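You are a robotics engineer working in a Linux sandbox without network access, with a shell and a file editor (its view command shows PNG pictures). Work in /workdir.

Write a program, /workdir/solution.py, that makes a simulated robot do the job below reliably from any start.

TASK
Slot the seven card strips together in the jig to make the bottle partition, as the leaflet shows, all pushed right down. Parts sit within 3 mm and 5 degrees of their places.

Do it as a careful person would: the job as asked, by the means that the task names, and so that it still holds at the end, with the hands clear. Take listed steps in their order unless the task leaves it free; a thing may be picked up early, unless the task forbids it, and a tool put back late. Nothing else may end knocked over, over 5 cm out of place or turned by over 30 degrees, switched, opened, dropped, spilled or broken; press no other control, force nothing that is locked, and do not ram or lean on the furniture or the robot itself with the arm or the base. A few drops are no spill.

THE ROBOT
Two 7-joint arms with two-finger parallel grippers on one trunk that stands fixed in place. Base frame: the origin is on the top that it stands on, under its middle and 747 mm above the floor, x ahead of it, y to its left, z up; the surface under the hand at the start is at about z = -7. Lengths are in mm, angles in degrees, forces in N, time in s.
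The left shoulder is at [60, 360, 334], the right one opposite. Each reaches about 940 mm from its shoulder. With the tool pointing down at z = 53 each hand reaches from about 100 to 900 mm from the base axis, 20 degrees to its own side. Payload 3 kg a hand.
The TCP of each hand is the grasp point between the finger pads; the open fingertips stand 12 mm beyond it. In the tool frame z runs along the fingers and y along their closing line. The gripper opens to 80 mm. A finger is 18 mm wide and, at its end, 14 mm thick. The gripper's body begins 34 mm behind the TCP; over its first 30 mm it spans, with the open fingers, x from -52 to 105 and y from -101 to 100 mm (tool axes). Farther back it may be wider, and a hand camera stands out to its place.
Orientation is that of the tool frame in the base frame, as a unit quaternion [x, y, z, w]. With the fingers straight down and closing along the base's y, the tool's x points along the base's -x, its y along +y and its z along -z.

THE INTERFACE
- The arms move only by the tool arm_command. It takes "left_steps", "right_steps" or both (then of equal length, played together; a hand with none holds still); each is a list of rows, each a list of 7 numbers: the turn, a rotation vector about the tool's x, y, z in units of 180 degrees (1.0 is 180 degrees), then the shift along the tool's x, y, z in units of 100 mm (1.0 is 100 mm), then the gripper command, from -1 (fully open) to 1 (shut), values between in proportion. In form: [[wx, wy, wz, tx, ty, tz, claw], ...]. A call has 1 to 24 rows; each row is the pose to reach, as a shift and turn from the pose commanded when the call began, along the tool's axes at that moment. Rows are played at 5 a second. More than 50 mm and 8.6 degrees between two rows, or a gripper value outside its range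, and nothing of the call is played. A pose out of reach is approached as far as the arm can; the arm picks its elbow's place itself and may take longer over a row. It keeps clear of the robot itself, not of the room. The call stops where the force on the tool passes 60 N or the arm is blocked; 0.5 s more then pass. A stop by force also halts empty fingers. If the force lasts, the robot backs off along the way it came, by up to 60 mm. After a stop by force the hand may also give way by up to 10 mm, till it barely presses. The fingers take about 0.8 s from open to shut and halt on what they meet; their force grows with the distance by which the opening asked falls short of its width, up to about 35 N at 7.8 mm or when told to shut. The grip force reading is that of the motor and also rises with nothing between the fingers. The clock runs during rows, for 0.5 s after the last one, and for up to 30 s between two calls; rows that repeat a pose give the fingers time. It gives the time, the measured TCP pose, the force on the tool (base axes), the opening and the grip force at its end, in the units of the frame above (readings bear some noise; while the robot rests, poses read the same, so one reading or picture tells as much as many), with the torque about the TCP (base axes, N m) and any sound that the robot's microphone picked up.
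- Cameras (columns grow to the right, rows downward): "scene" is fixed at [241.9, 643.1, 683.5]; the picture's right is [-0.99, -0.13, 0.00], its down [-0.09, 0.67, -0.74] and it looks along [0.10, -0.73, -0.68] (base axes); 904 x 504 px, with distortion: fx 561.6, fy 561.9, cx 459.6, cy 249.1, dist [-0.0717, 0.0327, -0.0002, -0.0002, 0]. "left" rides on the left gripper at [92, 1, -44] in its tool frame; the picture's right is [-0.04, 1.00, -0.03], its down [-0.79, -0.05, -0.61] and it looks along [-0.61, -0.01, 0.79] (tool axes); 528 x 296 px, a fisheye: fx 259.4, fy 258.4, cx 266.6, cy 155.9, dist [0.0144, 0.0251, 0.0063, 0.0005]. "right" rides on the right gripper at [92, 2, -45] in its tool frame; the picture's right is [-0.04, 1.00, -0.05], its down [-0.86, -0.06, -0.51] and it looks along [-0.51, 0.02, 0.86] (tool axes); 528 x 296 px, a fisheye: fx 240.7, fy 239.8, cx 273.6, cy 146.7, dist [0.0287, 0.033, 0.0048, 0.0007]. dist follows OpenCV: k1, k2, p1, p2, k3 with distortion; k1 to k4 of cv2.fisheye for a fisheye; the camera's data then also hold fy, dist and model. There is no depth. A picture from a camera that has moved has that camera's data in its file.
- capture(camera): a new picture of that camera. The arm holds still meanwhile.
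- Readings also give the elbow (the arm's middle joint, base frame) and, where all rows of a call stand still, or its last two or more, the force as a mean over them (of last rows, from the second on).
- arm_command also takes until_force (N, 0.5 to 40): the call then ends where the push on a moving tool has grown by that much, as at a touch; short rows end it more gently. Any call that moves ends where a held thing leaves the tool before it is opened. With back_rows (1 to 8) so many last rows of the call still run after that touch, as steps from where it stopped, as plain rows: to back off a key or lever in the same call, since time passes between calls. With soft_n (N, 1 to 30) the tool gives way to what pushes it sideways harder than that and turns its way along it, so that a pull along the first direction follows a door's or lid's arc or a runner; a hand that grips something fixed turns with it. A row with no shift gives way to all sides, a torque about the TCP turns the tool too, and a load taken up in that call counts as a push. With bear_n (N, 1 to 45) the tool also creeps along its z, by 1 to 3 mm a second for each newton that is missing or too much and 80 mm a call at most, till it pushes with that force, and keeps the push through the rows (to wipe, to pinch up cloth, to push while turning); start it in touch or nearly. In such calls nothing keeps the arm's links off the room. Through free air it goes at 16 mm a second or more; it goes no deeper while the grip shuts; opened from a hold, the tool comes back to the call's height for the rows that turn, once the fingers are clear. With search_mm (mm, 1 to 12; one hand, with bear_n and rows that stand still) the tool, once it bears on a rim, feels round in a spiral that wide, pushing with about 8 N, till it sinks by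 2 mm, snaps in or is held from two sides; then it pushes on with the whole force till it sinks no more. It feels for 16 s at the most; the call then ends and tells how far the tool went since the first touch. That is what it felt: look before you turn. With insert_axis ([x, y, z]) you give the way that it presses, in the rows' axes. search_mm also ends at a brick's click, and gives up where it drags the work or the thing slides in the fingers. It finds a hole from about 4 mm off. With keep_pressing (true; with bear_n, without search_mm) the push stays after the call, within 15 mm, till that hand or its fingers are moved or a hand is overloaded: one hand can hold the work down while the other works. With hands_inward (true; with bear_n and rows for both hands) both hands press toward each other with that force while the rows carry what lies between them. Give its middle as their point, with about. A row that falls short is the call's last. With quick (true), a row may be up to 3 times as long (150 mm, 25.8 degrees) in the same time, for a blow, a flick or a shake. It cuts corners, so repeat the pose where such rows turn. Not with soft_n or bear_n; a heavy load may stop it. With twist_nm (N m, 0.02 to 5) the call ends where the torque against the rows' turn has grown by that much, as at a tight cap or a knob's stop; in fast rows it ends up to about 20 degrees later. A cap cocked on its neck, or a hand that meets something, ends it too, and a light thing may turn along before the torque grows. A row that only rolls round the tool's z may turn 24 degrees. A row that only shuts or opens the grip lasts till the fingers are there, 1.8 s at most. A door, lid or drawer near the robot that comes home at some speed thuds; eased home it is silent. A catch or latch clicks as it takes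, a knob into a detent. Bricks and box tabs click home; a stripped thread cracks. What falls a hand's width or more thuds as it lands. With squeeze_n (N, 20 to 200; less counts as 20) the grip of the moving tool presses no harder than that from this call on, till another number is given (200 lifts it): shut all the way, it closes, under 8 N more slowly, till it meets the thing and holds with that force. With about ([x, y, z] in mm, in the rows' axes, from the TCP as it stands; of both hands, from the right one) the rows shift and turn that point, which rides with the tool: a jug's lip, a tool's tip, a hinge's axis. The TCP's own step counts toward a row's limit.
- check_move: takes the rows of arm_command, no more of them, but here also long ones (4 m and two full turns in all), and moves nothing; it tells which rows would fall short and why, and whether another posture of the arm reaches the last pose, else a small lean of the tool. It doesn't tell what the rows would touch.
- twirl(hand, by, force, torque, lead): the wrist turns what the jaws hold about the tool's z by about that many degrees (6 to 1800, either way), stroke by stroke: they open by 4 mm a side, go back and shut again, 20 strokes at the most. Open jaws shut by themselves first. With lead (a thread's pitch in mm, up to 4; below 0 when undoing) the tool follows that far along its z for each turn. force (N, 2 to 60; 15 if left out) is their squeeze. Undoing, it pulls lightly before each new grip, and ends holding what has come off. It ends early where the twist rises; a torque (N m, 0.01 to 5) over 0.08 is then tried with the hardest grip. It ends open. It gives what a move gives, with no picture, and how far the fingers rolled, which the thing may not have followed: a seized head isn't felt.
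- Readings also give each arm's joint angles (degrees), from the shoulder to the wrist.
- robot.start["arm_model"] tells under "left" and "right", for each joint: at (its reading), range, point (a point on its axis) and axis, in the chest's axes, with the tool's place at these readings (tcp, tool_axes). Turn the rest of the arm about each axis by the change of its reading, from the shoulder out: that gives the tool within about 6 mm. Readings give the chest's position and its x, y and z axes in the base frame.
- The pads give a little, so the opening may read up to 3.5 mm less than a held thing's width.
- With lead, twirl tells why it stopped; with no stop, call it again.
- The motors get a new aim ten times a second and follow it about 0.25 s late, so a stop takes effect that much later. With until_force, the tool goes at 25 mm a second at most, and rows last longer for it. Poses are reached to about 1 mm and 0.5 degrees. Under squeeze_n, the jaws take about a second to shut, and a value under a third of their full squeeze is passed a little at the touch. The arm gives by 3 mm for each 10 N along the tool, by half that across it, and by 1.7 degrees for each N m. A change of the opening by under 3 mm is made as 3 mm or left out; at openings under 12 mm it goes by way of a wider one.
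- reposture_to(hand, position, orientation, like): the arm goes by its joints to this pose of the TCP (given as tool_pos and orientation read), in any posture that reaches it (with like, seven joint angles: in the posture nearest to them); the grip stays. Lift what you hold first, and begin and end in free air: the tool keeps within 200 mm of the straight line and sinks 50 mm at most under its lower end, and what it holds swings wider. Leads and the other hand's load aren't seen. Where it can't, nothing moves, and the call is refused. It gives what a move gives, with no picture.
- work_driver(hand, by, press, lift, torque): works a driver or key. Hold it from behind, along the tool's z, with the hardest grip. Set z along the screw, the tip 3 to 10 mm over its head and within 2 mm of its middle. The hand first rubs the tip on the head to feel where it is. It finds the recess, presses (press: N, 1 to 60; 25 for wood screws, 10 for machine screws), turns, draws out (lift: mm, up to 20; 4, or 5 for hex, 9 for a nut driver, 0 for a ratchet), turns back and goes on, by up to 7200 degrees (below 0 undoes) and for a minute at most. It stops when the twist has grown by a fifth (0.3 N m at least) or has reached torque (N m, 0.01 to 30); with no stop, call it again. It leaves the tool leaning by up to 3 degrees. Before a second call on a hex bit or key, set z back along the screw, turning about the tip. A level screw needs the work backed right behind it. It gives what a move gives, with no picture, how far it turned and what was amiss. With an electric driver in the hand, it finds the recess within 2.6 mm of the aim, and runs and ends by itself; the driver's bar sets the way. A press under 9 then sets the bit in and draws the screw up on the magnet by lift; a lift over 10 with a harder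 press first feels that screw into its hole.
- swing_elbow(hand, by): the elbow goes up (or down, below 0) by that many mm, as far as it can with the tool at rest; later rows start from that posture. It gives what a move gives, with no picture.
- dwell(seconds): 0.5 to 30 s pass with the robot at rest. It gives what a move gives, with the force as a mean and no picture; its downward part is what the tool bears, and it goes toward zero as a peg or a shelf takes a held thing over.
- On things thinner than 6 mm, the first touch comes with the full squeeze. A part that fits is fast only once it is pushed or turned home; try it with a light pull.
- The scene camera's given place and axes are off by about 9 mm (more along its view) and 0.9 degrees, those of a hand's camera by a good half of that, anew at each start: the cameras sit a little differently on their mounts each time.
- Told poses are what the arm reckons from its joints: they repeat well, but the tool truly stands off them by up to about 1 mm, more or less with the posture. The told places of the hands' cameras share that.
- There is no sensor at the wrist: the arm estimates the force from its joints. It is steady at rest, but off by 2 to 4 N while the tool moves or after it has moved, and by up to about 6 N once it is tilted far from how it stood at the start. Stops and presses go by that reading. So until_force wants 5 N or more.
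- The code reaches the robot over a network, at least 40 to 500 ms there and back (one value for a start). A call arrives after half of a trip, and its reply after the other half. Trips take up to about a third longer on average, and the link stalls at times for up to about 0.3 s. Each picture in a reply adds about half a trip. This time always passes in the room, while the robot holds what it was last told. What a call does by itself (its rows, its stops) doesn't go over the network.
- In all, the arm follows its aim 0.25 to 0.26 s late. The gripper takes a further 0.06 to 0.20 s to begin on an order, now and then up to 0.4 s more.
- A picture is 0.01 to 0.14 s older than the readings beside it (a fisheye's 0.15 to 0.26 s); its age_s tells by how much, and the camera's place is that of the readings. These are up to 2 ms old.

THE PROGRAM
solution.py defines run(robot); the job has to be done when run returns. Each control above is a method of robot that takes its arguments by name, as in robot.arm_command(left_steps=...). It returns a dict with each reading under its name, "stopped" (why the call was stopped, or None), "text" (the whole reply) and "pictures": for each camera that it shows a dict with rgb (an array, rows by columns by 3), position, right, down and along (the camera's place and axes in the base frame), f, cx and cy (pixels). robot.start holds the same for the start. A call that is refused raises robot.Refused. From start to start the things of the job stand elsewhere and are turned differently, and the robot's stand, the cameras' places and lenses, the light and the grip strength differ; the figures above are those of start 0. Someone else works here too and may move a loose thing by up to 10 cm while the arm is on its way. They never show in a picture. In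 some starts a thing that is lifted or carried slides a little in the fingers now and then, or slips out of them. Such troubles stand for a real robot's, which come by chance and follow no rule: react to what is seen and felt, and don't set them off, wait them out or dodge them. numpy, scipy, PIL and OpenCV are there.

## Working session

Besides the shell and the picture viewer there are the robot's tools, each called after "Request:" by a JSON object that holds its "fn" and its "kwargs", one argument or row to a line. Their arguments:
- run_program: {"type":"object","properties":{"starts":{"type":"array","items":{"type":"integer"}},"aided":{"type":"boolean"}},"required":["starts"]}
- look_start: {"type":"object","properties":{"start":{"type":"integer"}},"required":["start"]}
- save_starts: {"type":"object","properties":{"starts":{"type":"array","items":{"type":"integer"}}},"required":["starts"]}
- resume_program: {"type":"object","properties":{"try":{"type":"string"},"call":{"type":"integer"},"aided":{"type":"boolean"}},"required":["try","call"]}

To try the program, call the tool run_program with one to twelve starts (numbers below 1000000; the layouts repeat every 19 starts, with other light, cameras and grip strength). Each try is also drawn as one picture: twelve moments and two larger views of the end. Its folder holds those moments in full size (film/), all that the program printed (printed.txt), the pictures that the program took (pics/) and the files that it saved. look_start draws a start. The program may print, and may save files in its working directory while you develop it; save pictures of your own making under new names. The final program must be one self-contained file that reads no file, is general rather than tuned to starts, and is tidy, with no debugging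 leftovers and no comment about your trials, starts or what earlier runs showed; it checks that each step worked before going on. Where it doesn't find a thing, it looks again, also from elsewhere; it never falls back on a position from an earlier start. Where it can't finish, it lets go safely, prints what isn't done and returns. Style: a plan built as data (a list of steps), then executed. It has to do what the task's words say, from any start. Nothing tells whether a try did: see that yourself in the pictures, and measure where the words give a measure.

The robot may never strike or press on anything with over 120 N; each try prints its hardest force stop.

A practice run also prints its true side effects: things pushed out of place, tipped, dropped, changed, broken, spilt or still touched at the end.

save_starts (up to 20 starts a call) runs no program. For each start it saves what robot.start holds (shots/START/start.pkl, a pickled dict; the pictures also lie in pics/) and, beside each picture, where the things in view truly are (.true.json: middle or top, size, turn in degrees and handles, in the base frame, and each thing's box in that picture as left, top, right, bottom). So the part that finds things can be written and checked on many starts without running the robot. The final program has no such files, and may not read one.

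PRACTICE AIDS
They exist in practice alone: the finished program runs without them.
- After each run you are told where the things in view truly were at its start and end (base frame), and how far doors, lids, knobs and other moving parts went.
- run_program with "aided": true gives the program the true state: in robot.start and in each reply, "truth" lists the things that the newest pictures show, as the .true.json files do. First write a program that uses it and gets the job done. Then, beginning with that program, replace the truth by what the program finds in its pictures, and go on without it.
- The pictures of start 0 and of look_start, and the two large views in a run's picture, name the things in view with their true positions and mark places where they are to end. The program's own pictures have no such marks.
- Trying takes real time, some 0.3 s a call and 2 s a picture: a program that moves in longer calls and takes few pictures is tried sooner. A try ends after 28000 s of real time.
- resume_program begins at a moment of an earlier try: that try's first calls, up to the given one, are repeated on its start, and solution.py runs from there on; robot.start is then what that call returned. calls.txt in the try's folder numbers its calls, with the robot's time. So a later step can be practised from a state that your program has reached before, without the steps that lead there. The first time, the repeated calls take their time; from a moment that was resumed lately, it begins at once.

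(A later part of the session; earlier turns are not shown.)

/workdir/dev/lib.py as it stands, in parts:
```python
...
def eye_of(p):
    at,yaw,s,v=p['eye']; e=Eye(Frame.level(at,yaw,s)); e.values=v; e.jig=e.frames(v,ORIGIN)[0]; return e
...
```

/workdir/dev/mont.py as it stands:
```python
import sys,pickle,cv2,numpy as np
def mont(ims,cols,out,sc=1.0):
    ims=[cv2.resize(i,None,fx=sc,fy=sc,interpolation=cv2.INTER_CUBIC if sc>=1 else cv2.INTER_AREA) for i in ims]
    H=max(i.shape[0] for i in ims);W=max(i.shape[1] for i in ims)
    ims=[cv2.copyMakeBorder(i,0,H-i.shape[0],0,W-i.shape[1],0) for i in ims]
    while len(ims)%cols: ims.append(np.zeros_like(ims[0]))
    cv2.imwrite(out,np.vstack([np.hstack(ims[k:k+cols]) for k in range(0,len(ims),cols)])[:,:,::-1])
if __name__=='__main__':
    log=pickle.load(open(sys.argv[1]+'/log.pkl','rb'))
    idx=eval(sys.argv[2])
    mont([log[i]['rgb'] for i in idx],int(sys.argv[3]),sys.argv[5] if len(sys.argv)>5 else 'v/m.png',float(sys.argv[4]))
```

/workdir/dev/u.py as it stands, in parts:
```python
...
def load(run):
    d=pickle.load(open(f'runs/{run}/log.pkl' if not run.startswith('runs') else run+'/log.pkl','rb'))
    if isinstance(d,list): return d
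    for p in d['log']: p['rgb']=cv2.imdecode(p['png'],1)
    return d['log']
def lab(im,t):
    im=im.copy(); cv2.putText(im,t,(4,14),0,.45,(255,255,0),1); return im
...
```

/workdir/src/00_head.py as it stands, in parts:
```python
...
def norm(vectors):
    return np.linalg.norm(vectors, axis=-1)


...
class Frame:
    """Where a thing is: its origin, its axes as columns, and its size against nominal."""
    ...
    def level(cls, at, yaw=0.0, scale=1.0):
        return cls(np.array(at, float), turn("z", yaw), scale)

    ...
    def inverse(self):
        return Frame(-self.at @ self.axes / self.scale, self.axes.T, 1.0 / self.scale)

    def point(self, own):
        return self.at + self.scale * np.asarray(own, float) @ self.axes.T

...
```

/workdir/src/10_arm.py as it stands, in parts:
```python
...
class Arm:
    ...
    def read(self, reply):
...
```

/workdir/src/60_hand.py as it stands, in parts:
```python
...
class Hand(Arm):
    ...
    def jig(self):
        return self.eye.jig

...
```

```bash
cd /workdir && cat src/70_load.py src/80_job.py dev/hook.py dev/build.py dev/lib.py
```

```text
# ---------------------------------------------------------------- a strip in the hand

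GRIP_DEPTH = 11.0       # of the TCP under the strip's top edge
JAWS = 14.0             # an opening that fits between neighbouring strips
LIFT = 90.0             # a carried strip clears all others

# The way down, in stages: till what height, at how many mm a row, and with what sway across and along the jig.
WAY_DOWN = {"long": [(12.0, 0.4, (2.0, 2.0)), (0.0, 1.5, (0.0, 0.0))],
            "short": [(41.0, 0.75, (0.0, 1.8)), (29.0, 1.2, (0.0, 0.0)), (17.0, 0.4, (0.0, 2.0)), (0.0, 0.75, (0.0, 1.0))]}
# What to do while a strip gets no further: by how much the aim may run ahead of it, and the sway.
COAXING = {"long": [(5.0, (0, 0)), (2.0, (3, 3)), (4.0, (3, 3)), (1.0, (4, 4)), (5.0, (3, 3))],
           "short": [(10.0, (0, 0)), (9.0, (0, 3)), (5.0, (0, 4)), (11.0, (2, 3)), (3.0, (3, 4)), (13.0, (0, 3.5))]}


class Slid(Trouble):
    """The strip is still in the fingers, but not where it was gripped."""


class Dropped(Trouble):
    """The strip has left the fingers."""


def half_turned(frame, turned):
    return frame.nudged([0, 0, 0, 0, 0, 180.0 * turned])


@dataclass(frozen=True, eq=False)
class Grip:
    """A way to hold a strip: by which hand, where along it, and with what pitch of the tool."""
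    hand: Hand
    kind: str
    along: float
    pitch: float

    @property
    def tool(self):
        """The tool in the strip's frame."""
        return Frame(np.array([self.along, 0.0, HEIGHT / 2 - GRIP_DEPTH]),
                     turn("y", self.pitch) @ FINGERS_DOWN, 1.0 / self.hand.jig.scale)

    def pose(self, frame):
        """The tool's pose that has the strip at this frame."""
        tool = self.hand.jig @ frame @ self.tool
        return Pose.of(tool.at, tool.axes)

    def cost(self, *frames):
        poses = [self.pose(frame) for frame in frames]
        strain = max(self.hand.strain(pose.raised(by)) for pose in poses for by in (0.0, LIFT))
        return (10.0 * strain + 100.0 * (strain > 1.0) + abs(self.pitch) / 10.0 + abs(self.along) / 10.0
                + sum(self.hand.overhang(pose) + abs(self.hand.span(pose) - 470.0) / 300.0 for pose in poses))

    def measure(self):
        """How far the hand's camera shows the strip off its place in the fingers, and how well it shows it."""
        view, meant = self.hand.view(), self.hand.tool @ self.tool.inverse
        fit = fit_shape([view], STRIPS[self.kind], meant, (1.5, 0.5, 2, 0.3, 2, 0.3), (6, 4, 3, 2, 1.5),
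                        pivot=self.tool.at)
        return meant.change_to(fit.frame), fit.support

    def check(self, at_first):
        if self.hand.gap < 0.3:
            raise Dropped(f"a {self.kind} strip slipped out of the fingers")
        (first_change, first_support), (change, support) = at_first, self.measure()
        along, _, down, _, tipped, _ = np.abs(change - first_change)
        note('inhand', change - first_change, round(first_support, 2), round(support, 2))
        if along > 2.0 or down > 3.5 or tipped > 1.3 or support < 0.7 * first_support:
            raise Slid(f"a {self.kind} strip slid in the fingers")

    def work_down(self, home):
        """Ease the strip down to its place, swaying it past the slots' mouths. Returns the height that is left."""
        hand, coaxing, stalls = self.hand, COAXING[self.kind], 0
        height = hand.pose.at[2] - home.at[2]
        while stalls < len(coaxing) and height > (3.0 if stalls else -2.0):
            _, pace, sway = next(stage for stage in WAY_DOWN[self.kind] if max(height, 0.0) >= stage[0] * hand.jig.scale)
            lead, more_sway = coaxing[stalls]
            level = max(hand.aim.at[2] - home.at[2] - 8 * pace, height - lead)
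            hand.sway(home.raised(level), np.maximum(sway, more_sway))
            before, height = height, min(height, hand.pose.at[2] - home.at[2])
            stalls = stalls + 1 if before - height < 1.0 else 0
            note('down %.1f' % height, stalls)
        return height


# ---------------------------------------------------------------- the job

RACK_Y = 207.0
ENTRY = {"long": 25.0, "short": 57.0}        # the height over its place at which a strip first meets something
ALONG = {"long": (0.0, PITCH, -PITCH), "short": (PITCH / 2, -PITCH / 2)}      # grips that stay clear of the slots


class Job:
    def __init__(self, robot):
        self.robot = robot
        self.hands = left, right = Hand(robot, "left"), Hand(robot, "right")
        left.partner, right.partner = right, left
        self.loose, self.seated = [], []

    def survey(self):
        rough = spot_jig(self.robot.start["pictures"]["scene"], np.array([350.0, 0.0, 5.0]), 700.0, 6.0)
        for hand in self.hands:
            hand.park()
        for hand in self.hands:
            self.robot.tag = 'jig'
            hand.study_jig(rough)
            self.robot.tag = 'rack'
            self.survey_rack(hand)

    def survey_rack(self, hand):
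        self.loose = [strip for strip in self.loose if strip.frame.at[1] * hand.sign < 0.0]
        views = [hand.look([0.0, RACK_Y * hand.sign, 50.0], 0, 8, 190, aside * hand.sign) for aside in (-125, 125)]
        self.loose += find_standing([view for view in views if view], (0.0, RACK_Y * hand.sign), (60, 80), self.seated)
        note('found', [(s.kind, s.frame.at) for s in self.loose])

    def choose(self, wanted):
        """The easiest way to bring a strip to its place: the strip, the grip, and its frames at both ends."""
        options = [(strip, Grip(hand, strip.kind, along, pitch), turned, half_turned(wanted.frame, laid_turned))
                   for strip in self.loose if strip.kind == wanted.kind
                   for hand, along, pitch, turned, laid_turned in itertools.product(
                       self.hands, ALONG[strip.kind], (0.0, 10.0, 20.0, -8.0), (False, True), (False, True))]
        return min(options, key=lambda o: o[1].cost(half_turned(o[0].frame, o[2]), o[3]) + o[2] + (o[1].along < 0))

    def fit(self, wanted):
        for _ in range(6):
            strip, grip, turned, place = self.choose(wanted)
            hand = grip.hand
            note('plan', strip.kind, strip.frame.at, hand.side, grip.along, grip.pitch, turned, round(place.yaw))
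            hand.opening = JAWS
            self.robot.tag = 'strip'
            views = [hand.look(strip.frame.at + 25.0 * UP, 0, 12, 165, aside * hand.sign) for aside in (-95, 95)]
            self.loose.remove(strip)
            fit = fit_strip([view for view in views if view], strip, self.loose + self.seated)
            note('refit', strip.frame.change_to(fit.frame), round(fit.support, 2))
            source = grip.pose(half_turned(fit.frame, turned))
            way_up = fit.frame.axes[:, 2] @ hand.jig.axes.T
            hand.visit(source.shifted(65.0 * way_up))
            hand.go(source.shifted(28.0 * way_up))
            hand.feel(source, 10.0)
            hand.set_jaws(0.0)
            grip = replace(grip, along=half_turned(fit.frame, turned).inverse.point(hand.tool.at)[0])
            self.robot.tag = f'gripped {grip.kind} {grip.along:.2f} {grip.pitch}'
            at_first, home = grip.measure(), grip.pose(place)
            self.robot.tag = f'over {grip.kind} {grip.along:.2f} {grip.pitch}'
            try:
                hand.go(source.shifted(20.0 * way_up), 5.0)
                hand.go(source.shifted(20.0 * way_up).raised(LIFT - 20.0), 15.0)
                grip.check(at_first)
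                hand.visit(home.raised(LIFT))
                grip.check(at_first)
                if hand.feel(home.raised(ENTRY[strip.kind] + 4.0), 8.0):
                    raise Slid("met something")
                grip.check(at_first)
            except Slid as trouble:
                print(trouble, end='; ')
                hand.go(hand.aim.at_height(home.at[2] + LIFT), 15.0)
                hand.visit(source.shifted(20.0 * way_up).raised(LIFT - 20.0))
                hand.feel(source.shifted(20.0 * way_up), 8.0) or hand.feel(source, 8.0)
                hand.set_jaws(JAWS)
                self.loose.append(strip)
                continue
            except Trouble as trouble:
                print(str(trouble)[:70], end='; ')
                self.survey_rack(self.hands[int(strip.frame.at[1] < 0)])
                continue
            checkpoint((self, grip, home), 'entry')
            height = grip.work_down(home)
            print(strip.kind[0], hand.side[0], 'h%.1f' % height, end='; ')
            hand.play([home.raised(height + 0.5)] * 2)
            hand.set_jaws(JAWS)
            hand.go(home.raised(max(height, 0.0) + 60.0), 15.0)
            self.seated.append(wanted)
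            self.robot.tag = 'placed'; hand.look(30.0 * UP, 0, 20, 175, 70 * hand.sign)
            if wanted.kind == 'short':
                checkpoint((self, grip, wanted), 'press')
                self.press(hand, wanted)
            return
        raise Trouble("gave up")

    def press(self, hand, wanted):
        for x in (-PITCH, PITCH):
            at = hand.jig.point(wanted.frame.point([x, 0.0, HEIGHT / 2])) + FINGERTIP * UP
            flush = min((Pose(at, hand.jig.yaw + hand.sign * heading) for heading in (-45, 45, -135)), key=hand.strain)
            if x < 0: hand.visit(flush.raised(50.0))
            else: hand.go(flush.at_height(hand.aim.at[2]))
            hand.feel(flush.raised(-2.0), 8.0, 2.5)
            heights = [hand.pose.at[2] - flush.at[2]]
            while len(heights) < 2 or heights[-2] - heights[-1] > 1.5:
                hand.play(hand.path(flush.raised(heights[-1] - 9.0), 2.0))
                heights.append(hand.pose.at[2] - flush.at[2])
            print('p', np.round(heights, 1), end='; ')
            hand.go(flush.raised(heights[0] + 12.0), 10.0)


def run(robot):
    job = restore()
    if not job:
        job = Job(robot)
        job.survey()
    PLACES = [Strip("long", Frame.level([x, 0.0, HEIGHT / 2], 90.0)) for x in (PITCH, 0.0, -PITCH)] + [Strip("short", Frame.level([0.0, y * PITCH, HEIGHT / 2])) for y in (0.5, -0.5, 1.5, -1.5)]
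    for wanted in PLACES[len(job.seated):]:
        checkpoint(job, len(job.seated))
        job.fit(wanted)
    robot.tag = 'final'; h = min(job.hands, key=lambda h: h.aim.at[2])
    for aside in (70, -70): h.look(30.0 * UP, 0, 20, 175, aside)
    for h in job.hands: h.park()

SHOWQ = False; SHOWT = False
np.set_printoptions(suppress=True, precision=2, linewidth=200)
import pickle as _pickle, time as _time, traceback as _tb
class _Spy:
    def __init__(s, robot):
        s._r = robot; s.start = robot.start; s.Refused = robot.Refused; s.log = []; s.lines = []; s.last = robot.start; s.tag = ''; s.n = 0; s.seen = []; s.said = set()
        s.n = globals().get('RESUME_AT', 0)
        if not s.n and ('left' not in s.start.get('pictures', {}) or 'right' not in s.start['pictures']):
            s.start = dict(s.start); s.start['pictures'] = {c: robot.capture(camera=c)['pictures'][c] for c in ('left', 'right', 'scene')}
    def __getattr__(s, name):
        f = getattr(s._r, name)
        def call(**kw):
            r = f(**kw); s.n += 1
            if name == 'capture':
                c = kw['camera']; p = dict(r['pictures'][c]); p['side'] = c; p['tag'] = s.tag; p['n'] = s.n
                p['truth'] = r.get('truth'); p['read'] = {k: v for k, v in s.last.items() if k.startswith(('left_', 'right_'))}
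                p['eye'] = {h.side: (h.eye.first_guess.at, h.eye.first_guess.yaw, h.eye.first_guess.scale, h.eye.values.copy()) for h in _hands if h.eye}.get(c)
                p['png'] = cv2.imencode('.png', p.pop('rgb'))[1]
                s.log.append(p); s.lines.append(f'{s.n} capture {c} #{len(s.log)-1} {s.tag}')
            elif name == 'check_move':
                s.lines.append(f"{s.n} check {r['text'][:300]}")
            else:
                s.last = r
                for side in ('left', 'right'):
                    if side+'_steps' in kw or kw.get('hand') == side:
                        o = {k: v for k, v in kw.items() if not k.endswith('_steps')}
                        extra = [l for l in r['text'].split('\n') if not l.startswith(('left', 'right', 'time', 'chest', 'stopped', 'truth')) and l not in s.said]; s.said.update(extra)
                        P = Pose.of(r[side+'_tool_pos'], Rotation.from_quat(r[side+'_orientation']).as_matrix())
                        h = [h for h in _hands if h.side == side and h.eye]
                        J = Frame.level(h[0].jig.at, h[0].jig.yaw) if h else ORIGIN
                        f1 = lambda v: '['+' '.join('%.1f' % x for x in v)+']'
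                        tr = ''
                        T = [t for t in r.get('truth') or [] if 'strip' in t['name']]
                        if T:
                            t = min(T, key=lambda t: norm(t['centre']-P.at+15*UP))
                            if norm(t['centre']-P.at) < 70 and r[side+'_finger_gap'] < 4:
                                tr = ' in%s t%d' % (f1(turn('z', P.heading).T @ (t['centre']-P.at)), t['tilt']); T.remove(t)
                            for t in T:
                                key = (*t['centre'], t['tilt'])
                                if not any(np.abs(np.subtract(key, k)).max() < 1.5 for k in s.seen):
                                    s.seen.append(key); tr += ' NEW%s%s y%d t%d' % (t['name'][0], f1(J.inverse.point(t['centre'])), (t['yaw']-J.yaw+45) % 180-45, t['tilt'])
                        s.lines.append(f"{s.n} t{r['time']:.0f} {name[:3]} {side[0]} {f1(J.inverse.point(P.at))} h{wrap(P.heading-J.yaw):.1f} p{P.pitch:.1f} b{P.bank:.1f} F{f1(r[side+'_wrist_force'] @ J.axes)}{' T'+f1(10*np.array(r[side+'_torque']) @ J.axes) if SHOWT else ''} g{r[side+'_finger_gap']}{tr} {' '.join(f'{k[:5]}={v}' for k, v in o.items())} {('STOP '+r['stopped'].split('):')[-1][:40]) if r['stopped'] else ''} {extra or ''}" + (f" q{[round(x) for x in r[side+'_joint angles']]}" if SHOWQ else ''))
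            return r
        return call
_run = run
def run(robot):
    spy = _Spy(robot); t0 = _time.time(); c0 = _time.process_time()
    globals()['_spy'] = spy
    try:
        _run(spy)
    except Exception:
        print(_tb.format_exc()[-900:])
    finally:
        _pickle.dump({'log': spy.log, 'truth': robot.start.get('truth')}, open('log.pkl', 'wb'))
        open('trace.txt', 'w').write('\n'.join(spy.lines)+'\n')
        _score(); print('real %.0f cpu %.0f' % (_time.time()-t0, _time.process_time()-c0))
def note(*a):
    _spy.lines.append('   # '+' '.join(str(x) for x in a))

_hands = []
_hi = Hand.__init__
def _hinit(self, *a):
    _hi(self, *a); _hands.append(self)
Hand.__init__ = _hinit

import io as _io, base64 as _b64
_states = {}
class _P(_pickle.Pickler):
    def persistent_id(self, o):
        if isinstance(o, type) and globals().get(o.__name__) is o and o is not Rotation: return o.__name__
        if o is _spy: return '_spy'
class _U(_pickle.Unpickler):
    def persistent_load(self, name): return globals()[name]
def checkpoint(what, label=''):
    f = _io.BytesIO(); _P(f).dump(what); _states[_spy.n] = f.getvalue(); note('CHECKPOINT', _spy.n, label)
    _pickle.dump(_states, open('states.pkl', 'wb'))
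def restore():
    if 'RESUME' not in globals(): return None
    what = _U(_io.BytesIO(_b64.b64decode(RESUME))).load()
    _hands[:] = (what[0] if isinstance(what, tuple) else what).hands
    return what
def _score():
    h = [h for h in _hands if h.eye]
    if not h: return
    T = [t for t in _spy._r.capture(camera='scene').get('truth') or [] if 'strip' in t['name']]
    J = Frame.level(h[0].jig.at, h[0].jig.yaw)
    if T: print('\nEND', ' '.join('%s%d,%d,%d/%d' % (t['name'][0], *J.inverse.point(t['centre']).round(), t['tilt']) for t in T))
import sys,glob,pickle,base64
# usage: build.py dev1.py [dev2.py ...] [RUN:CALL]
src=''.join(open(f).read() for f in sorted(glob.glob('src/*.py')))
res=''
for a in sys.argv[1:]:
    if ':' in a:
        run,n=a.split(':'); res="\nRESUME = %r\n"%base64.b64encode(pickle.load(open(f'runs/{run}/states.pkl','rb'))[int(n)])+f'RESUME_AT = {n}\n'
    else: src+='\n'+open(a).read()
open('solution.py','w').write(src+open('dev/hook.py').read()+res)
compile(open('solution.py').read(),'solution.py','exec')
import sys,glob,json,re,time; sys.path.insert(0,'dev')
for f in sorted(glob.glob('src/*.py')): exec(compile(open(f).read(),f,'exec'))
from u import *
np.set_printoptions(suppress=True,linewidth=200,precision=2)
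def start(n): return pickle.load(open(f'shots/{n}/start.pkl','rb'))
def truth(n):
    o={}
    for f in glob.glob(f'shots/{n}/pics/*.true.json'):
        d=json.load(open(f)); d=d if isinstance(d,list) else d.get('things',d)
        for t in d: o[tuple(t['centre'])]=t
    return list(o.values())
def true_jig(T):
    T=[t for t in T if 'strip' in t['name']]
    if len(T)!=7: return None
    C=np.array([t['centre'] for t in T]); yaw=np.median([(t['yaw']+90)%180-90 for t in T]); M=turn('z',yaw)
    q=C@M; q=q[np.argsort(q[:,1])]
    s=np.mean([t['size'][0]/(174 if 'long' in t['name'] else 136) for t in T])
    return Frame.level(M@[(np.median(q[:4,0])+np.median(q[4:,0]))/2,(q[:4,1].sum()+205*4+q[4:,1].sum()-600)/7,q[:,2].mean()-24*s],yaw,s)
def draw(view,shape,frame,others=NOTHING,sc=2,col=(0,255,0),im=None,spacing=3):
    if im is None: im=cv2.resize((255*(view.picture['rgb']/255)**.7).astype(np.uint8),None,fx=sc,fy=sc,interpolation=cv2.INTER_CUBIC)
    p,_=view.sample(shape,frame,others,spacing)
    for u,v in (view.project(frame.point(p))+.5)*sc-.5: im[int(round(v)),int(round(u))]=col
    return im
def tool(p):
    r=p['read']; s=p['side']; return Frame(np.array(r[s+'_tool_pos']),Rotation.from_quat(r[s+'_orientation']).as_matrix()), r[s+'_finger_gap']
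HOME=Frame.level([0,0,0])
def rect(view,o,ex,ey,xr,yr,res=0.12,g=5):
    xs=np.arange(xr[0],xr[1],res); ys=np.arange(yr[1],yr[0],-res)
    P=o+xs[None,:,None]*np.array(ex,float)+ys[:,None,None]*np.array(ey,float)
    im=cv2.remap(view.picture['rgb'].astype(np.float32),view.project(P).astype(np.float32),None,cv2.INTER_CUBIC)
    im=np.clip(255*(np.maximum(im,0)/np.percentile(im,99))**.7,0,255).astype(np.uint8)
    for x in np.arange(np.ceil(xr[0]/g)*g,xr[1],g):
        for y in np.arange(np.ceil(yr[0]/g)*g,yr[1],g):
            cv2.circle(im,(int((x-xr[0])/res),int((yr[1]-y)/res)),2 if x%(2*g)==0 and y%(2*g)==0 else 1,(255,0,0) if x==0 or y==0 else (0,255,0),-1)
    return im
DBG={}
def eye_of(p):
    at,yaw,s,v=p['eye']; e=Eye(Frame.level(at,yaw,s)); e.values=v; e.jig=e.frames(v,ORIGIN)[0]; return e
def view_of(p): return eye_of(p).view(p,*tool(p))
```

```bash
cd /workdir && cat dev/u.py dev/slips.py; ls runs | tail -20; ls runs/026_start3; ls runs/026_start3/film; sed -n 1,5p runs/026_start3/calls.txt
```

```text
import pickle,cv2,numpy as np,glob,sys
from mont import mont
def load(run):
    d=pickle.load(open(f'runs/{run}/log.pkl' if not run.startswith('runs') else run+'/log.pkl','rb'))
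    if isinstance(d,list): return d
    for p in d['log']: p['rgb']=cv2.imdecode(p['png'],1)
    return d['log']
def lab(im,t):
    im=im.copy(); cv2.putText(im,t,(4,14),0,.45,(255,255,0),1); return im
if __name__=='__main__':
    L=load(sys.argv[1]); idx=eval(sys.argv[2])
    mont([lab(L[i]['rgb'],f"{i} {L[i]['tag']}") for i in idx],int(sys.argv[3]),sys.argv[5] if len(sys.argv)>5 else 'v/m1.png',float(sys.argv[4]))
import sys,re
for run in sys.argv[1:]:
    L=open(f'runs/{run}/trace.txt').read().split('\n'); prev=None; t0=0;z0=0; grips=0
    for l in L:
        m=re.match(r'(\d+) t(\d+) arm . \[(\S+) (\S+) (\S+)\].* g(\S+)( in\[(\S+) (\S+) (\S+)\] t(\d+))?',l)
        if not m: continue
        if 'held thing left' in l: print(run,m[1],'grip#',grips,'DROP dt',int(m[2])-t0,'at',m[3],m[4],m[5],' '.join(re.findall(r'NEW\S+ \S+ \S+ \S+ \S+',l))); prev=None; continue
        if m[7]:
            cur=[float(m[8]),float(m[9]),float(m[10]),int(m[11])]
            if prev is None: t0=int(m[2]); grips+=float(m[6])>1
            elif float(m[6])>.2 and (abs(cur[0]-prev[0])>2.2 or prev[2]-cur[2]>1.8 or abs(cur[3]-prev[3])>2): print(run,m[1],'grip#',grips,'slide dt',int(m[2])-t0,'at',m[3],m[4],m[5],'g',m[6],prev,cur)
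            prev=cur
        else: prev=None
013_start7
014_start1
014_start18
014_start5
015_start1
015_start18
016_start18
017_start18
018_start18
019_start18
020_start18
021_start18
022_start18
023_start18
024_start18
025_start18
026_start0
026_start2
026_start3
026_start4
calls.txt
film
film.png
log.pkl
pics
printed.txt
solution.py
states.pkl
trace.txt
00_0s.png
01_41s.png
02_78s.png
03_101s.png
04_148s.png
05_208s.png
06_290s.png
07_405s.png
08_565s.png
09_662s.png
10_776s.png
11_860s.png
1 1.3 s arm_command
2 3.8 s arm_command
3 7.6 s arm_command
4 11.3 s arm_command
5 13.3 s arm_command
```

View /workdir/start0/pics/000_scene.png

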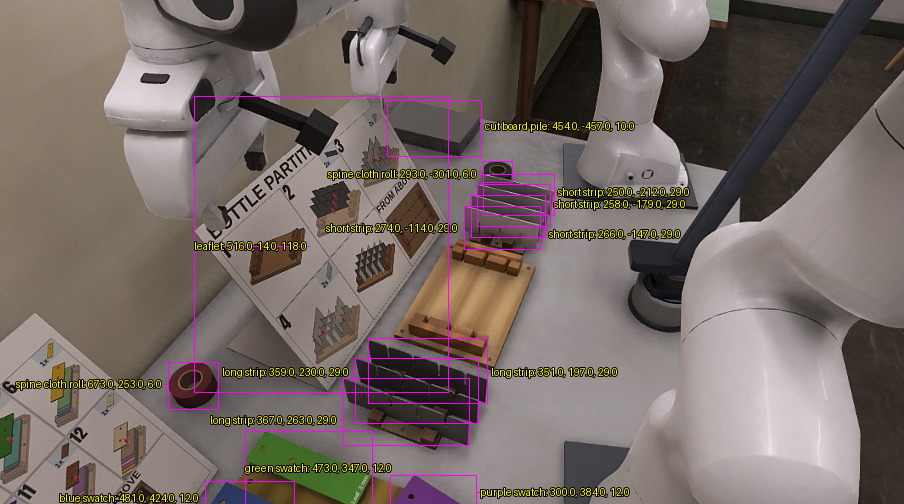

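```bash
cd /workdir && cat runs/026_start3/printed.txt; grep -n CHECKPOINT runs/026_start3/trace.txt; awk '/CHECKPOINT .* press/{c++} c>=1' runs/026_start3/trace.txt | head -30 | cut -c1-200
```

```text
l r h1.5; l r h2.0; l r h1.9; s r h1.5; p [3.6 2.3]; p [1.1 0.7]; s l h2.1; p [5.1 1.  0.8]; p [3.7 1.3 1.2]; a short strip slid in the fingers; s r h2.1; p [0.9 0.1]; p [1.6 1.2]; s l h1.8; p [6.  3.4 2.5]; p [2.5 1.1]; 
END l-37,0,29/3 l0,0,29/1 l38,-1,29/0 s1,18,30/1 s1,-19,31/1 s1,56,33/3 s1,-57,31/2
real 1065 cpu 12
79:   # CHECKPOINT 76 0
107:   # CHECKPOINT 98 entry
132:   # CHECKPOINT 113 1
160:   # CHECKPOINT 135 entry
185:   # CHECKPOINT 150 2
213:   # CHECKPOINT 172 entry
238:   # CHECKPOINT 187 3
266:   # CHECKPOINT 209 entry
305:   # CHECKPOINT 231 press
314:   # CHECKPOINT 239 4
347:   # CHECKPOINT 266 entry
400:   # CHECKPOINT 295 press
411:   # CHECKPOINT 305 5
479:   # CHECKPOINT 362 entry
517:   # CHECKPOINT 384 press
527:   # CHECKPOINT 393 6
559:   # CHECKPOINT 419 entry
608:   # CHECKPOINT 446 press
   # CHECKPOINT 231 press
232 t400 arm r [-38.5 19.2 117.3] h45.0 p0.1 b-0.1 F[1.5 -1.0 -1.4] g13.9   
233 t405 arm r [-37.8 19.4 71.4] h44.8 p0.2 b-0.2 F[-0.5 -0.7 0.4] g13.9 NEWs[0.9 18.9 29.7] y0 t1 until=8.0 STOP  the force on the tool changed by as muc 
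234 t407 arm r [-37.5 19.6 70.1] h45.0 p-0.2 b0.2 F[-3.2 -3.3 17.0] g13.9   
235 t409 arm r [-38.4 18.6 84.1] h45.0 p-0.0 b0.1 F[-1.5 0.8 -0.3] g13.9 NEWl[0.9 -0.2 27.7] y90 t2   
236 t410 arm r [38.1 17.9 84.2] h45.0 p0.0 b0.3 F[-1.4 0.0 -0.3] g13.9   
237 t413 arm r [38.4 19.1 68.8] h45.0 p0.0 b0.3 F[0.9 -0.9 0.3] g13.9 until=8.0 STOP  the force on the tool changed by as muc 
238 t415 arm r [38.5 19.8 68.4] h45.1 p-0.1 b-0.1 F[-2.5 -4.9 19.3] g13.9   
239 t416 arm r [37.9 18.7 80.3] h45.0 p-0.1 b-0.3 F[-0.5 -0.1 -0.4] g13.9   
   # CHECKPOINT 239 4
   # plan short [   0.17 -189.01   24.45] left 19.0 0.0 False 0
240 t419 arm r [36.5 18.9 340.3] h45.0 p-0.1 b-0.3 F[0.4 0.3 -1.7] g13.9   
241 t424 arm r [60.2 -668.0 340.1] h3.2 p-0.2 b-0.1 F[-0.2 0.1 -0.9] g13.9   
242 t428 arm l [26.8 -283.4 338.9] h0.1 p23.0 b0.3 F[-2.5 1.0 -2.3] g14.3   
243 t430 arm l [27.1 -282.8 339.7] h-0.0 p23.0 b-0.0 F[-3.0 1.1 -3.0] g14.3   
244 t432 arm l [26.8 -283.0 132.6] h-0.0 p23.0 b-0.0 F[0.7 0.1 -1.8] g14.3   
245 t434 swi l [27.1 -282.9 132.9] h-0.0 p23.0 b-0.0 F[-0.4 0.5 -1.6] g14.3 hand=left by=200.0  
246 t434 arm l [27.1 -282.8 132.7] h-0.0 p22.8 b0.1 F[-0.3 0.3 -1.3] g14.3   
247 capture left #51 strip
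248 t438 arm l [27.9 -92.5 133.2] h-0.0 p22.8 b-0.0 F[1.4 0.2 -2.2] g14.3   
249 t439 arm l [27.8 -92.8 133.2] h-0.0 p22.8 b-0.0 F[1.5 0.1 -2.1] g14.3   
250 capture left #52 strip
   # refit [-0.17  0.11  0.03  0.02 -0.14 -0.02] 0.8
251 t441 arm l [17.5 -188.6 106.2] h-0.3 p0.0 b0.3 F[-0.2 1.0 -1.3] g14.3   
252 t442 arm l [18.3 -187.8 68.3] h-0.3 p0.0 b0.2 F[0.4 0.6 -2.9] g14.3   
253 t445 arm l [18.9 -188.3 40.9] h0.1 p-0.2 b-0.1 F[-1.5 1.0 -2.7] g14.3 until=10.0  
254 t446 arm l [18.8 -188.0 41.2] h0.1 p-0.2 b-0.1 F[-1.6 1.2 -2.6] g2.0 in[-18.6 -0.6 -16.7] t0   
255 t448 arm l [18.8 -188.0 41.2] h0.1 p-0.2 b0.0 F[-1.4 1.1 -2.4] g2.0 in[-18.6 -0.6 -16.7] t0   
256 capture left #53 gripped short 18.94 0.0
257 t450 arm l [18.2 -187.2 60.9] h0.1 p-0.2 b0.0 F[-0.7 -0.1 -2.6] g2.0 in[-19.1 -0.4 -16.4] t0   
```

```bash
cd /workdir && tail -75 runs/026_start3/trace.txt | cut -c1-220
```

```text
415 t759 arm l [20.6 -56.8 134.5] h-0.4 p-0.0 b-0.1 F[1.2 0.1 -2.2] g2.0 in[-20.0 0.2 -16.0] t0   
416 capture left #75 over short 19.67 0.0
   # inhand [ 0.19  0.3  -0.8   0.04 -0.17  0.01] 0.94 0.93
417 t762 arm l [19.9 -56.9 105.3] h0.0 p0.0 b0.0 F[0.6 -0.5 -1.2] g2.0 in[-20.3 -0.6 -15.8] t0 until=8.0  
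418 t763 arm l [20.0 -56.9 105.5] h0.0 p-0.0 b-0.1 F[0.6 -0.6 -1.1] g2.0 in[-20.4 -0.6 -16.0] t0   
419 capture left #76 over short 19.67 0.0
   # inhand [ 0.03 -0.19 -0.39  0.07 -0.25  0.01] 0.94 0.95
   # CHECKPOINT 419 entry
420 t766 arm l [19.4 -56.5 99.2] h0.0 p-0.0 b-0.1 F[0.7 0.2 -2.3] g2.0 in[-19.8 0.0 -15.7] t0   
   # down 54.5 0
421 t768 arm l [20.0 -56.3 93.6] h0.0 p0.0 b0.0 F[0.7 1.1 -2.7] g2.0 in[-20.4 -0.2 -16.1] t0   
   # down 48.9 0
422 t771 arm l [20.8 -57.1 90.7] h0.1 p0.3 b-0.0 F[1.5 1.0 5.1] g2.0 in[-20.2 -0.3 -16.2] t1   
   # down 46.0 0
423 t773 arm l [21.6 -57.6 88.9] h0.0 p0.2 b-0.1 F[1.8 0.7 13.2] g2.0 in[-20.0 0.2 -16.4] t1   
   # down 44.2 0
424 t776 arm l [21.7 -57.4 85.7] h0.0 p0.2 b-0.1 F[1.9 0.2 14.4] g2.0 in[-20.1 -0.0 -16.2] t1   
   # down 41.0 0
425 t778 arm l [22.0 -57.7 82.9] h0.1 p0.3 b-0.1 F[1.3 1.0 15.0] g2.0 in[-20.4 0.3 -15.4] t1   
   # down 38.2 0
426 t781 arm l [22.1 -57.4 80.4] h0.0 p0.3 b-0.1 F[2.5 2.5 16.8] g2.0 in[-20.5 -0.0 -15.9] t1   
   # down 35.7 0
427 t783 arm l [22.1 -57.4 77.9] h0.0 p0.3 b-0.1 F[1.8 2.1 16.7] g2.0 in[-20.5 -0.0 -15.4] t2   
   # down 33.2 0
428 t786 arm l [22.3 -57.6 74.9] h0.0 p0.3 b-0.1 F[0.9 1.4 18.0] g2.0 in[-20.7 0.2 -15.4] t2   
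   # down 30.2 0
429 t788 arm l [22.4 -57.5 71.8] h0.0 p0.3 b-0.1 F[1.6 1.4 17.1] g2.0 in[-20.8 0.1 -15.3] t2   
   # down 27.1 0
430 t790 arm l [22.2 -57.3 69.2] h0.1 p0.2 b-0.2 F[1.1 3.8 16.5] g2.0 in[-20.6 -0.1 -15.7] t2   
   # down 24.5 0
431 t793 arm l [22.1 -57.5 66.0] h0.0 p0.5 b-0.1 F[0.8 2.1 16.7] g2.0 in[-20.5 0.1 -15.5] t2   
   # down 21.3 0
432 t795 arm l [22.3 -57.7 64.0] h0.0 p0.5 b-0.1 F[2.7 4.2 19.2] g2.0 in[-20.7 0.3 -15.5] t3   
   # down 19.3 0
433 t798 arm l [22.4 -57.5 62.7] h0.0 p0.5 b-0.1 F[2.9 4.0 18.4] g2.0 in[-20.8 0.1 -15.2] t3   
   # down 18.0 0
434 t800 arm l [22.1 -57.4 59.8] h0.0 p0.2 b-0.2 F[2.5 3.6 17.4] g2.0 in[-20.5 -0.0 -15.3] t3   
   # down 15.1 0
435 t803 arm l [22.1 -57.5 57.1] h0.0 p0.2 b-0.2 F[2.1 3.9 17.7] g2.0 in[-20.5 0.1 -14.6] t3   
   # down 12.4 0
436 t805 arm l [22.2 -57.3 54.8] h0.1 p0.2 b-0.2 F[2.7 3.0 17.1] g2.0 in[-20.6 -0.1 -14.3] t3   
   # down 10.1 0
437 t808 arm l [22.0 -57.3 51.9] h0.0 p0.2 b-0.2 F[3.2 2.6 17.6] g2.0 in[-21.4 -0.2 -14.4] t3   
   # down 7.2 0
438 t810 arm l [22.2 -57.2 49.4] h0.0 p0.2 b-0.2 F[1.7 2.2 17.6] g2.0 in[-21.6 -0.3 -14.9] t4   
   # down 4.7 0
439 t813 arm l [22.0 -57.4 47.0] h0.0 p0.1 b-0.2 F[1.0 1.8 19.2] g2.0 in[-21.4 -0.1 -14.5] t4 NEWs[0.9 55.7 32.5] y0 t4   
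   # down 2.3 0
440 t815 arm l [21.8 -57.4 46.5] h0.0 p-0.5 b-0.2 F[-1.3 2.3 20.9] g2.0 in[-21.2 -0.1 -15.0] t3   
   # down 1.8 1
441 t816 arm l [21.9 -56.8 47.0] h0.1 p-0.3 b-0.1 F[4.6 -2.3 -1.7] g2.0 in[-21.3 -0.6 -14.5] t3   
442 t818 arm l [19.3 -56.3 46.9] h0.0 p0.1 b-0.0 F[-0.3 -1.0 -1.3] g13.9 NEWs[0.6 -57.5 32.5] y0 t3   
443 t820 arm l [19.9 -56.4 106.7] h0.1 p0.1 b-0.0 F[-0.1 0.9 -3.0] g13.9   
444 t822 arm l [13.5 70.2 126.9] h0.1 p15.1 b-0.3 F[1.3 0.6 -2.1] g13.9   
445 t823 arm l [13.4 69.9 126.9] h0.1 p15.1 b-0.1 F[1.1 0.6 -2.1] g13.9   
446 capture left #77 placed
   # CHECKPOINT 446 press
447 t826 arm l [-38.0 -56.7 117.2] h-45.1 p-0.0 b0.3 F[0.5 1.0 -1.4] g13.9   
448 t831 arm l [-38.2 -56.6 73.6] h-45.0 p-0.0 b0.3 F[1.2 2.3 -0.9] g13.9 NEWs[0.6 -57.5 31.5] y0 t1 until=8.0 STOP  the force on the tool changed by as muc 
449 t833 arm l [-38.1 -57.4 71.0] h-45.2 p0.1 b-0.3 F[-3.7 4.2 16.6] g13.9   
450 t834 arm l [-38.3 -57.5 70.1] h-45.3 p0.1 b-0.3 F[-7.6 4.3 23.4] g13.9   
451 t836 arm l [-38.1 -56.1 86.1] h-45.0 p0.0 b-0.3 F[-0.1 -0.0 -3.2] g13.9   
452 t837 arm l [37.5 -57.0 85.9] h-45.0 p0.1 b-0.3 F[-2.2 -2.9 -2.4] g13.9   
453 t840 arm l [38.3 -56.9 70.1] h-45.0 p0.1 b-0.3 F[0.1 0.3 -3.0] g13.9 until=8.0 STOP  the force on the tool changed by as muc 
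454 t842 arm l [38.6 -57.0 68.7] h-45.1 p-0.1 b0.0 F[-1.5 4.7 17.3] g13.9   
455 t844 arm l [37.2 -56.6 82.5] h-45.1 p-0.1 b0.2 F[0.6 0.2 -2.3] g13.9   
456 t845 arm l [37.0 -56.8 104.7] h-45.1 p-0.1 b0.2 F[0.3 -0.4 -1.1] g13.9   
457 t848 arm l [12.7 70.0 127.4] h0.1 p14.8 b-0.2 F[-0.9 0.6 -3.1] g13.9   
458 t849 arm l [12.8 69.8 127.3] h-0.0 p14.8 b-0.1 F[-0.9 0.5 -3.4] g13.9   
459 capture left #78 final
460 t851 arm l [12.7 -70.5 126.7] h-0.0 p14.9 b-0.2 F[-0.7 0.5 -3.4] g13.9   
461 t852 arm l [12.6 -70.1 126.7] h-0.0 p14.8 b-0.1 F[-0.5 0.5 -3.4] g13.9   
462 capture left #79 final
463 t855 arm l [13.1 -70.5 340.7] h-0.0 p14.8 b-0.1 F[-0.1 -0.3 -2.7] g13.9   
464 t859 arm l [-0.9 509.3 341.2] h2.8 p0.0 b0.1 F[1.6 -1.0 -1.7] g13.9   
```

```bash
cd /workdir && for r in 0 2 3; do echo == $r; cat runs/026_start$r/printed.txt; done; grep -n NEW runs/026_start3/trace.txt | tail -22 | cut -c1-200
```

```text
== 0
l r h-0.0; l r h0.6; l r h-0.5; s l h1.2; p [2.1 0.4 0.3]; p [0.5 0.2]; s l h0.7; p [0.5 0.1]; p [0.7 0.4]; s l h0.6; p [2.5 0.5 0.5]; p [0.6 0.4]; s l h0.4; p [0.4 0.2]; p [0.6 0.4]; 
END l-37,0,28/2 l0,0,28/0 l39,0,28/0 s1,-20,28/0 s1,19,28/0 s1,57,28/0 s1,-58,28/0
real 706 cpu 12
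== 2
a long strip slid in the fingers; l r h0.0; the right arm was stopped in row 6 (right hand): the held thing left t; l r h0.8; l r h0.7; s r h0.3; p [ 0.2 -0. ]; p [0.2 0.1]; s r h0.3; p [ 0.2 -0.1]; p [ 0.1 -0.1]; s r h0.4; p [ 0.1 -0.1]; p [ 0.1 -0. ]; s l h-0.2; p [0.7 0.3]; p [0.8 0.5]; 
END l-35,0,27/2 l1,-1,27/0 l36,-1,27/2 s1,17,28/1 s1,-19,28/0 s1,53,28/1 s1,-55,27/0
real 788 cpu 13
== 3
l r h1.5; l r h2.0; l r h1.9; s r h1.5; p [3.6 2.3]; p [1.1 0.7]; s l h2.1; p [5.1 1.  0.8]; p [3.7 1.3 1.2]; a short strip slid in the fingers; s r h2.1; p [0.9 0.1]; p [1.6 1.2]; s l h1.8; p [6.  3.4 2.5]; p [2.5 1.1]; 
END l-37,0,29/3 l0,0,29/1 l38,-1,29/0 s1,18,30/1 s1,-19,31/1 s1,56,33/3 s1,-57,31/2
real 1065 cpu 12
1:1 t1 arm l [433.9 316.6 350.6] h0.1 p0.0 b0.0 F[0.0 0.2 -1.6] g79.9 NEWl[375.0 314.0 34.0] y-3 t0 NEWl[373.0 280.0 34.0] y-3 t0 NEWl[371.0 246.0 34.0] y-3 t0 NEWs[355.0 -74.0 34.0] y-3 t0 NEWs[354.0
127:109 t180 arm r [37.5 -0.1 46.5] h89.9 p0.1 b0.1 F[1.1 -0.1 -2.1] g13.9 NEWl[36.9 0.7 27.7] y90 t0   
180:146 t246 arm r [-0.7 0.1 46.7] h89.9 p0.0 b0.2 F[1.0 -1.3 -0.2] g13.9 NEWl[-0.1 0.8 27.7] y90 t0   
233:183 t312 arm r [-38.0 0.6 46.9] h90.1 p0.0 b0.0 F[-1.3 0.2 -1.5] g13.9 NEWl[-38.2 0.8 27.7] y90 t0   
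285:219 t374 arm r [21.5 19.0 63.2] h-0.1 p0.0 b0.1 F[4.4 0.0 6.8] g2.0 in[-20.7 0.9 -16.5] t3 NEWl[-37.2 0.8 27.7] y90 t3   
300:227 t392 arm r [21.2 18.6 46.3] h-0.1 p-0.5 b-0.1 F[0.9 -1.3 0.2] g13.9 NEWs[0.9 18.9 31.7] y0 t2   
307:233 t405 arm r [-37.8 19.4 71.4] h44.8 p0.2 b-0.2 F[-0.5 -0.7 0.4] g13.9 NEWs[0.9 18.9 29.7] y0 t1 until=8.0 STOP  the force on the tool changed by as muc 
309:235 t409 arm r [-38.4 18.6 84.1] h45.0 p-0.0 b0.1 F[-1.5 0.8 -0.3] g13.9 NEWl[0.9 -0.2 27.7] y90 t2   
354:270 t472 arm l [20.5 -20.0 88.9] h-0.1 p0.2 b-0.0 F[1.0 1.2 16.6] g2.0 in[-18.8 -0.4 -16.4] t1 NEWl[-36.3 -0.2 27.5] y89 t5   
374:280 t496 arm l [21.3 -19.8 65.9] h0.0 p0.1 b-0.1 F[3.4 3.8 16.7] g2.0 in[-19.6 -0.6 -16.4] t2 NEWl[38.8 -0.5 28.5] y89 t2   
376:281 t499 arm l [21.1 -19.8 63.7] h0.0 p-0.0 b-0.1 F[2.9 5.5 19.5] g2.0 in[-19.4 -0.6 -16.2] t2 NEWs[0.8 17.7 28.5] y0 t1   
395:291 t522 arm l [20.3 -19.2 47.7] h0.0 p-0.7 b0.0 F[0.4 -1.5 -1.7] g13.9 NEWs[0.7 -19.4 32.5] y0 t1   
403:298 t536 arm l [-37.9 -19.2 68.6] h-45.0 p-0.2 b0.1 F[-2.6 1.6 14.4] g13.9 NEWl[36.8 -0.6 27.5] y89 t2 NEWs[-0.3 -19.5 29.5] y0 t2   
496:371 t672 arm r [-19.1 57.2 64.1] h179.9 p0.5 b-0.1 F[-2.6 -0.6 6.9] g2.0 in[-17.0 -0.6 -17.4] t2 NEWl[-1.1 0.7 27.7] y90 t2 NEWs[-1.1 18.8 30.7] y1 t2 NEWs[-1.1 -18.3 31.7] y0 t2   
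498:372 t675 arm r [-19.0 57.7 62.8] h179.8 p0.2 b-0.1 F[-3.3 -3.4 10.1] g2.0 in[-17.8 -0.2 -17.1] t2 NEWl[36.9 0.7 26.7] y90 t4   
511:379 t690 arm r [-18.4 56.6 47.1] h179.8 p-0.1 b-0.1 F[-1.1 -0.8 -0.9] g13.9 NEWs[0.9 56.9 31.7] y0 t2   
519:386 t708 arm r [-37.9 56.8 69.0] h45.0 p-0.2 b-0.1 F[-0.5 -0.9 0.6] g13.9 NEWs[-1.1 56.8 29.7] y0 t2 until=8.0  
522:389 t712 arm r [-38.2 56.8 80.3] h45.0 p0.0 b0.0 F[1.2 -0.5 -3.0] g13.9 NEWs[-0.1 56.9 29.7] y0 t0   
598:439 t813 arm l [22.0 -57.4 47.0] h0.0 p0.1 b-0.2 F[1.0 1.8 19.2] g2.0 in[-21.4 -0.1 -14.5] t4 NEWs[0.9 55.7 32.5] y0 t4   
603:442 t818 arm l [19.3 -56.3 46.9] h0.0 p0.1 b-0.0 F[-0.3 -1.0 -1.3] g13.9 NEWs[0.6 -57.5 32.5] y0 t3   
610:448 t831 arm l [-38.2 -56.6 73.6] h-45.0 p-0.0 b0.3 F[1.2 2.3 -0.9] g13.9 NEWs[0.6 -57.5 31.5] y0 t1 until=8.0 STOP  the force on the tool changed by as muc 
```

```bash
cd /workdir && cat > dev/a1.py <<'EOF'
exec(open('dev/lib.py').read())
L=load('026_start3')
for i,p in enumerate(L):
    if p['tag'] in('placed','final'):
        e=eye_of(p); J=Frame.level(e.jig.at,e.jig.yaw)
        print(i,p['n'],p['side'][0],round(e.jig.scale,3),' '.join('%s%.1f,%.1f,%.1f/%d' % (t['name'][0], *J.inverse.point(t['centre']), t['tilt']) for t in p['truth'] if 'strip' in t['name'] and norm(J.inverse.point(t['centre']))<100))
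print([t for t in L[-1]['truth'] if 'strip' in t['name']][:2])
mont([lab(L[i]['rgb'],str(i)) for i in (77,78,79)],2,'v/m1.png',1.6)
EOF
python3 dev/a1.py
```

```text
29 113 r 0.995 l36.9,0.7,27.7/0
36 150 r 0.995 l-0.1,0.8,27.7/0 l36.9,0.7,27.7/0
43 187 r 0.995 l-38.2,0.8,27.7/0 l-0.1,0.8,27.7/0 l36.9,0.7,27.7/0
50 231 r 0.995 l-37.1,-0.2,27.7/3 l-0.1,-0.2,27.7/1 l38.0,-0.2,27.7/0 s0.9,18.9,31.7/2
57 295 l 0.994 l-37.3,-0.3,28.5/3 l-0.3,-0.4,28.5/1 l37.8,-0.5,28.5/0 s-0.2,18.6,30.5/1 s0.7,-19.4,32.5/1
70 384 r 0.995 l-37.1,-0.2,27.7/3 l-0.1,0.8,27.7/0 l37.9,0.8,27.7/0 s0.9,18.9,28.7/1 s0.9,-18.2,29.7/1 s0.9,56.9,31.7/2
77 446 l 0.994 l-37.3,-0.3,28.5/3 l-0.3,-0.4,28.5/1 l37.8,-0.5,28.5/1 s0.8,18.7,29.5/1 s0.7,-19.4,30.5/1 s0.8,56.7,32.5/3 s0.6,-57.5,32.5/3
78 459 l 0.994 l-37.3,-0.3,28.5/3 l-0.3,-0.4,28.5/1 l37.8,-0.5,28.5/0 s0.8,17.7,29.5/1 s0.7,-19.4,30.5/1 s0.9,55.7,32.5/3 s0.6,-57.5,30.5/2
79 462 l 0.994 l-37.3,-0.3,28.5/3 l-0.3,-0.4,28.5/1 l37.8,-0.5,28.5/0 s0.8,17.7,29.5/1 s0.7,-19.4,30.5/1 s0.9,55.7,32.5/3 s0.6,-57.5,30.5/2
[{'name': 'long strip', 'centre': [326.0, 82.0, 38.0], 'size': [173.0, 2.0, 56.0], 'yaw': 87.0, 'tilt': 3, 'foot_top_z': [10.0, 66.0]}, {'name': 'long strip', 'centre': [363.0, 80.0, 38.0], 'size': [173.0, 2.0, 56.0], 'yaw': 87.0, 'tilt': 1, 'foot_top_z': [10.0, 66.0]}]
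```

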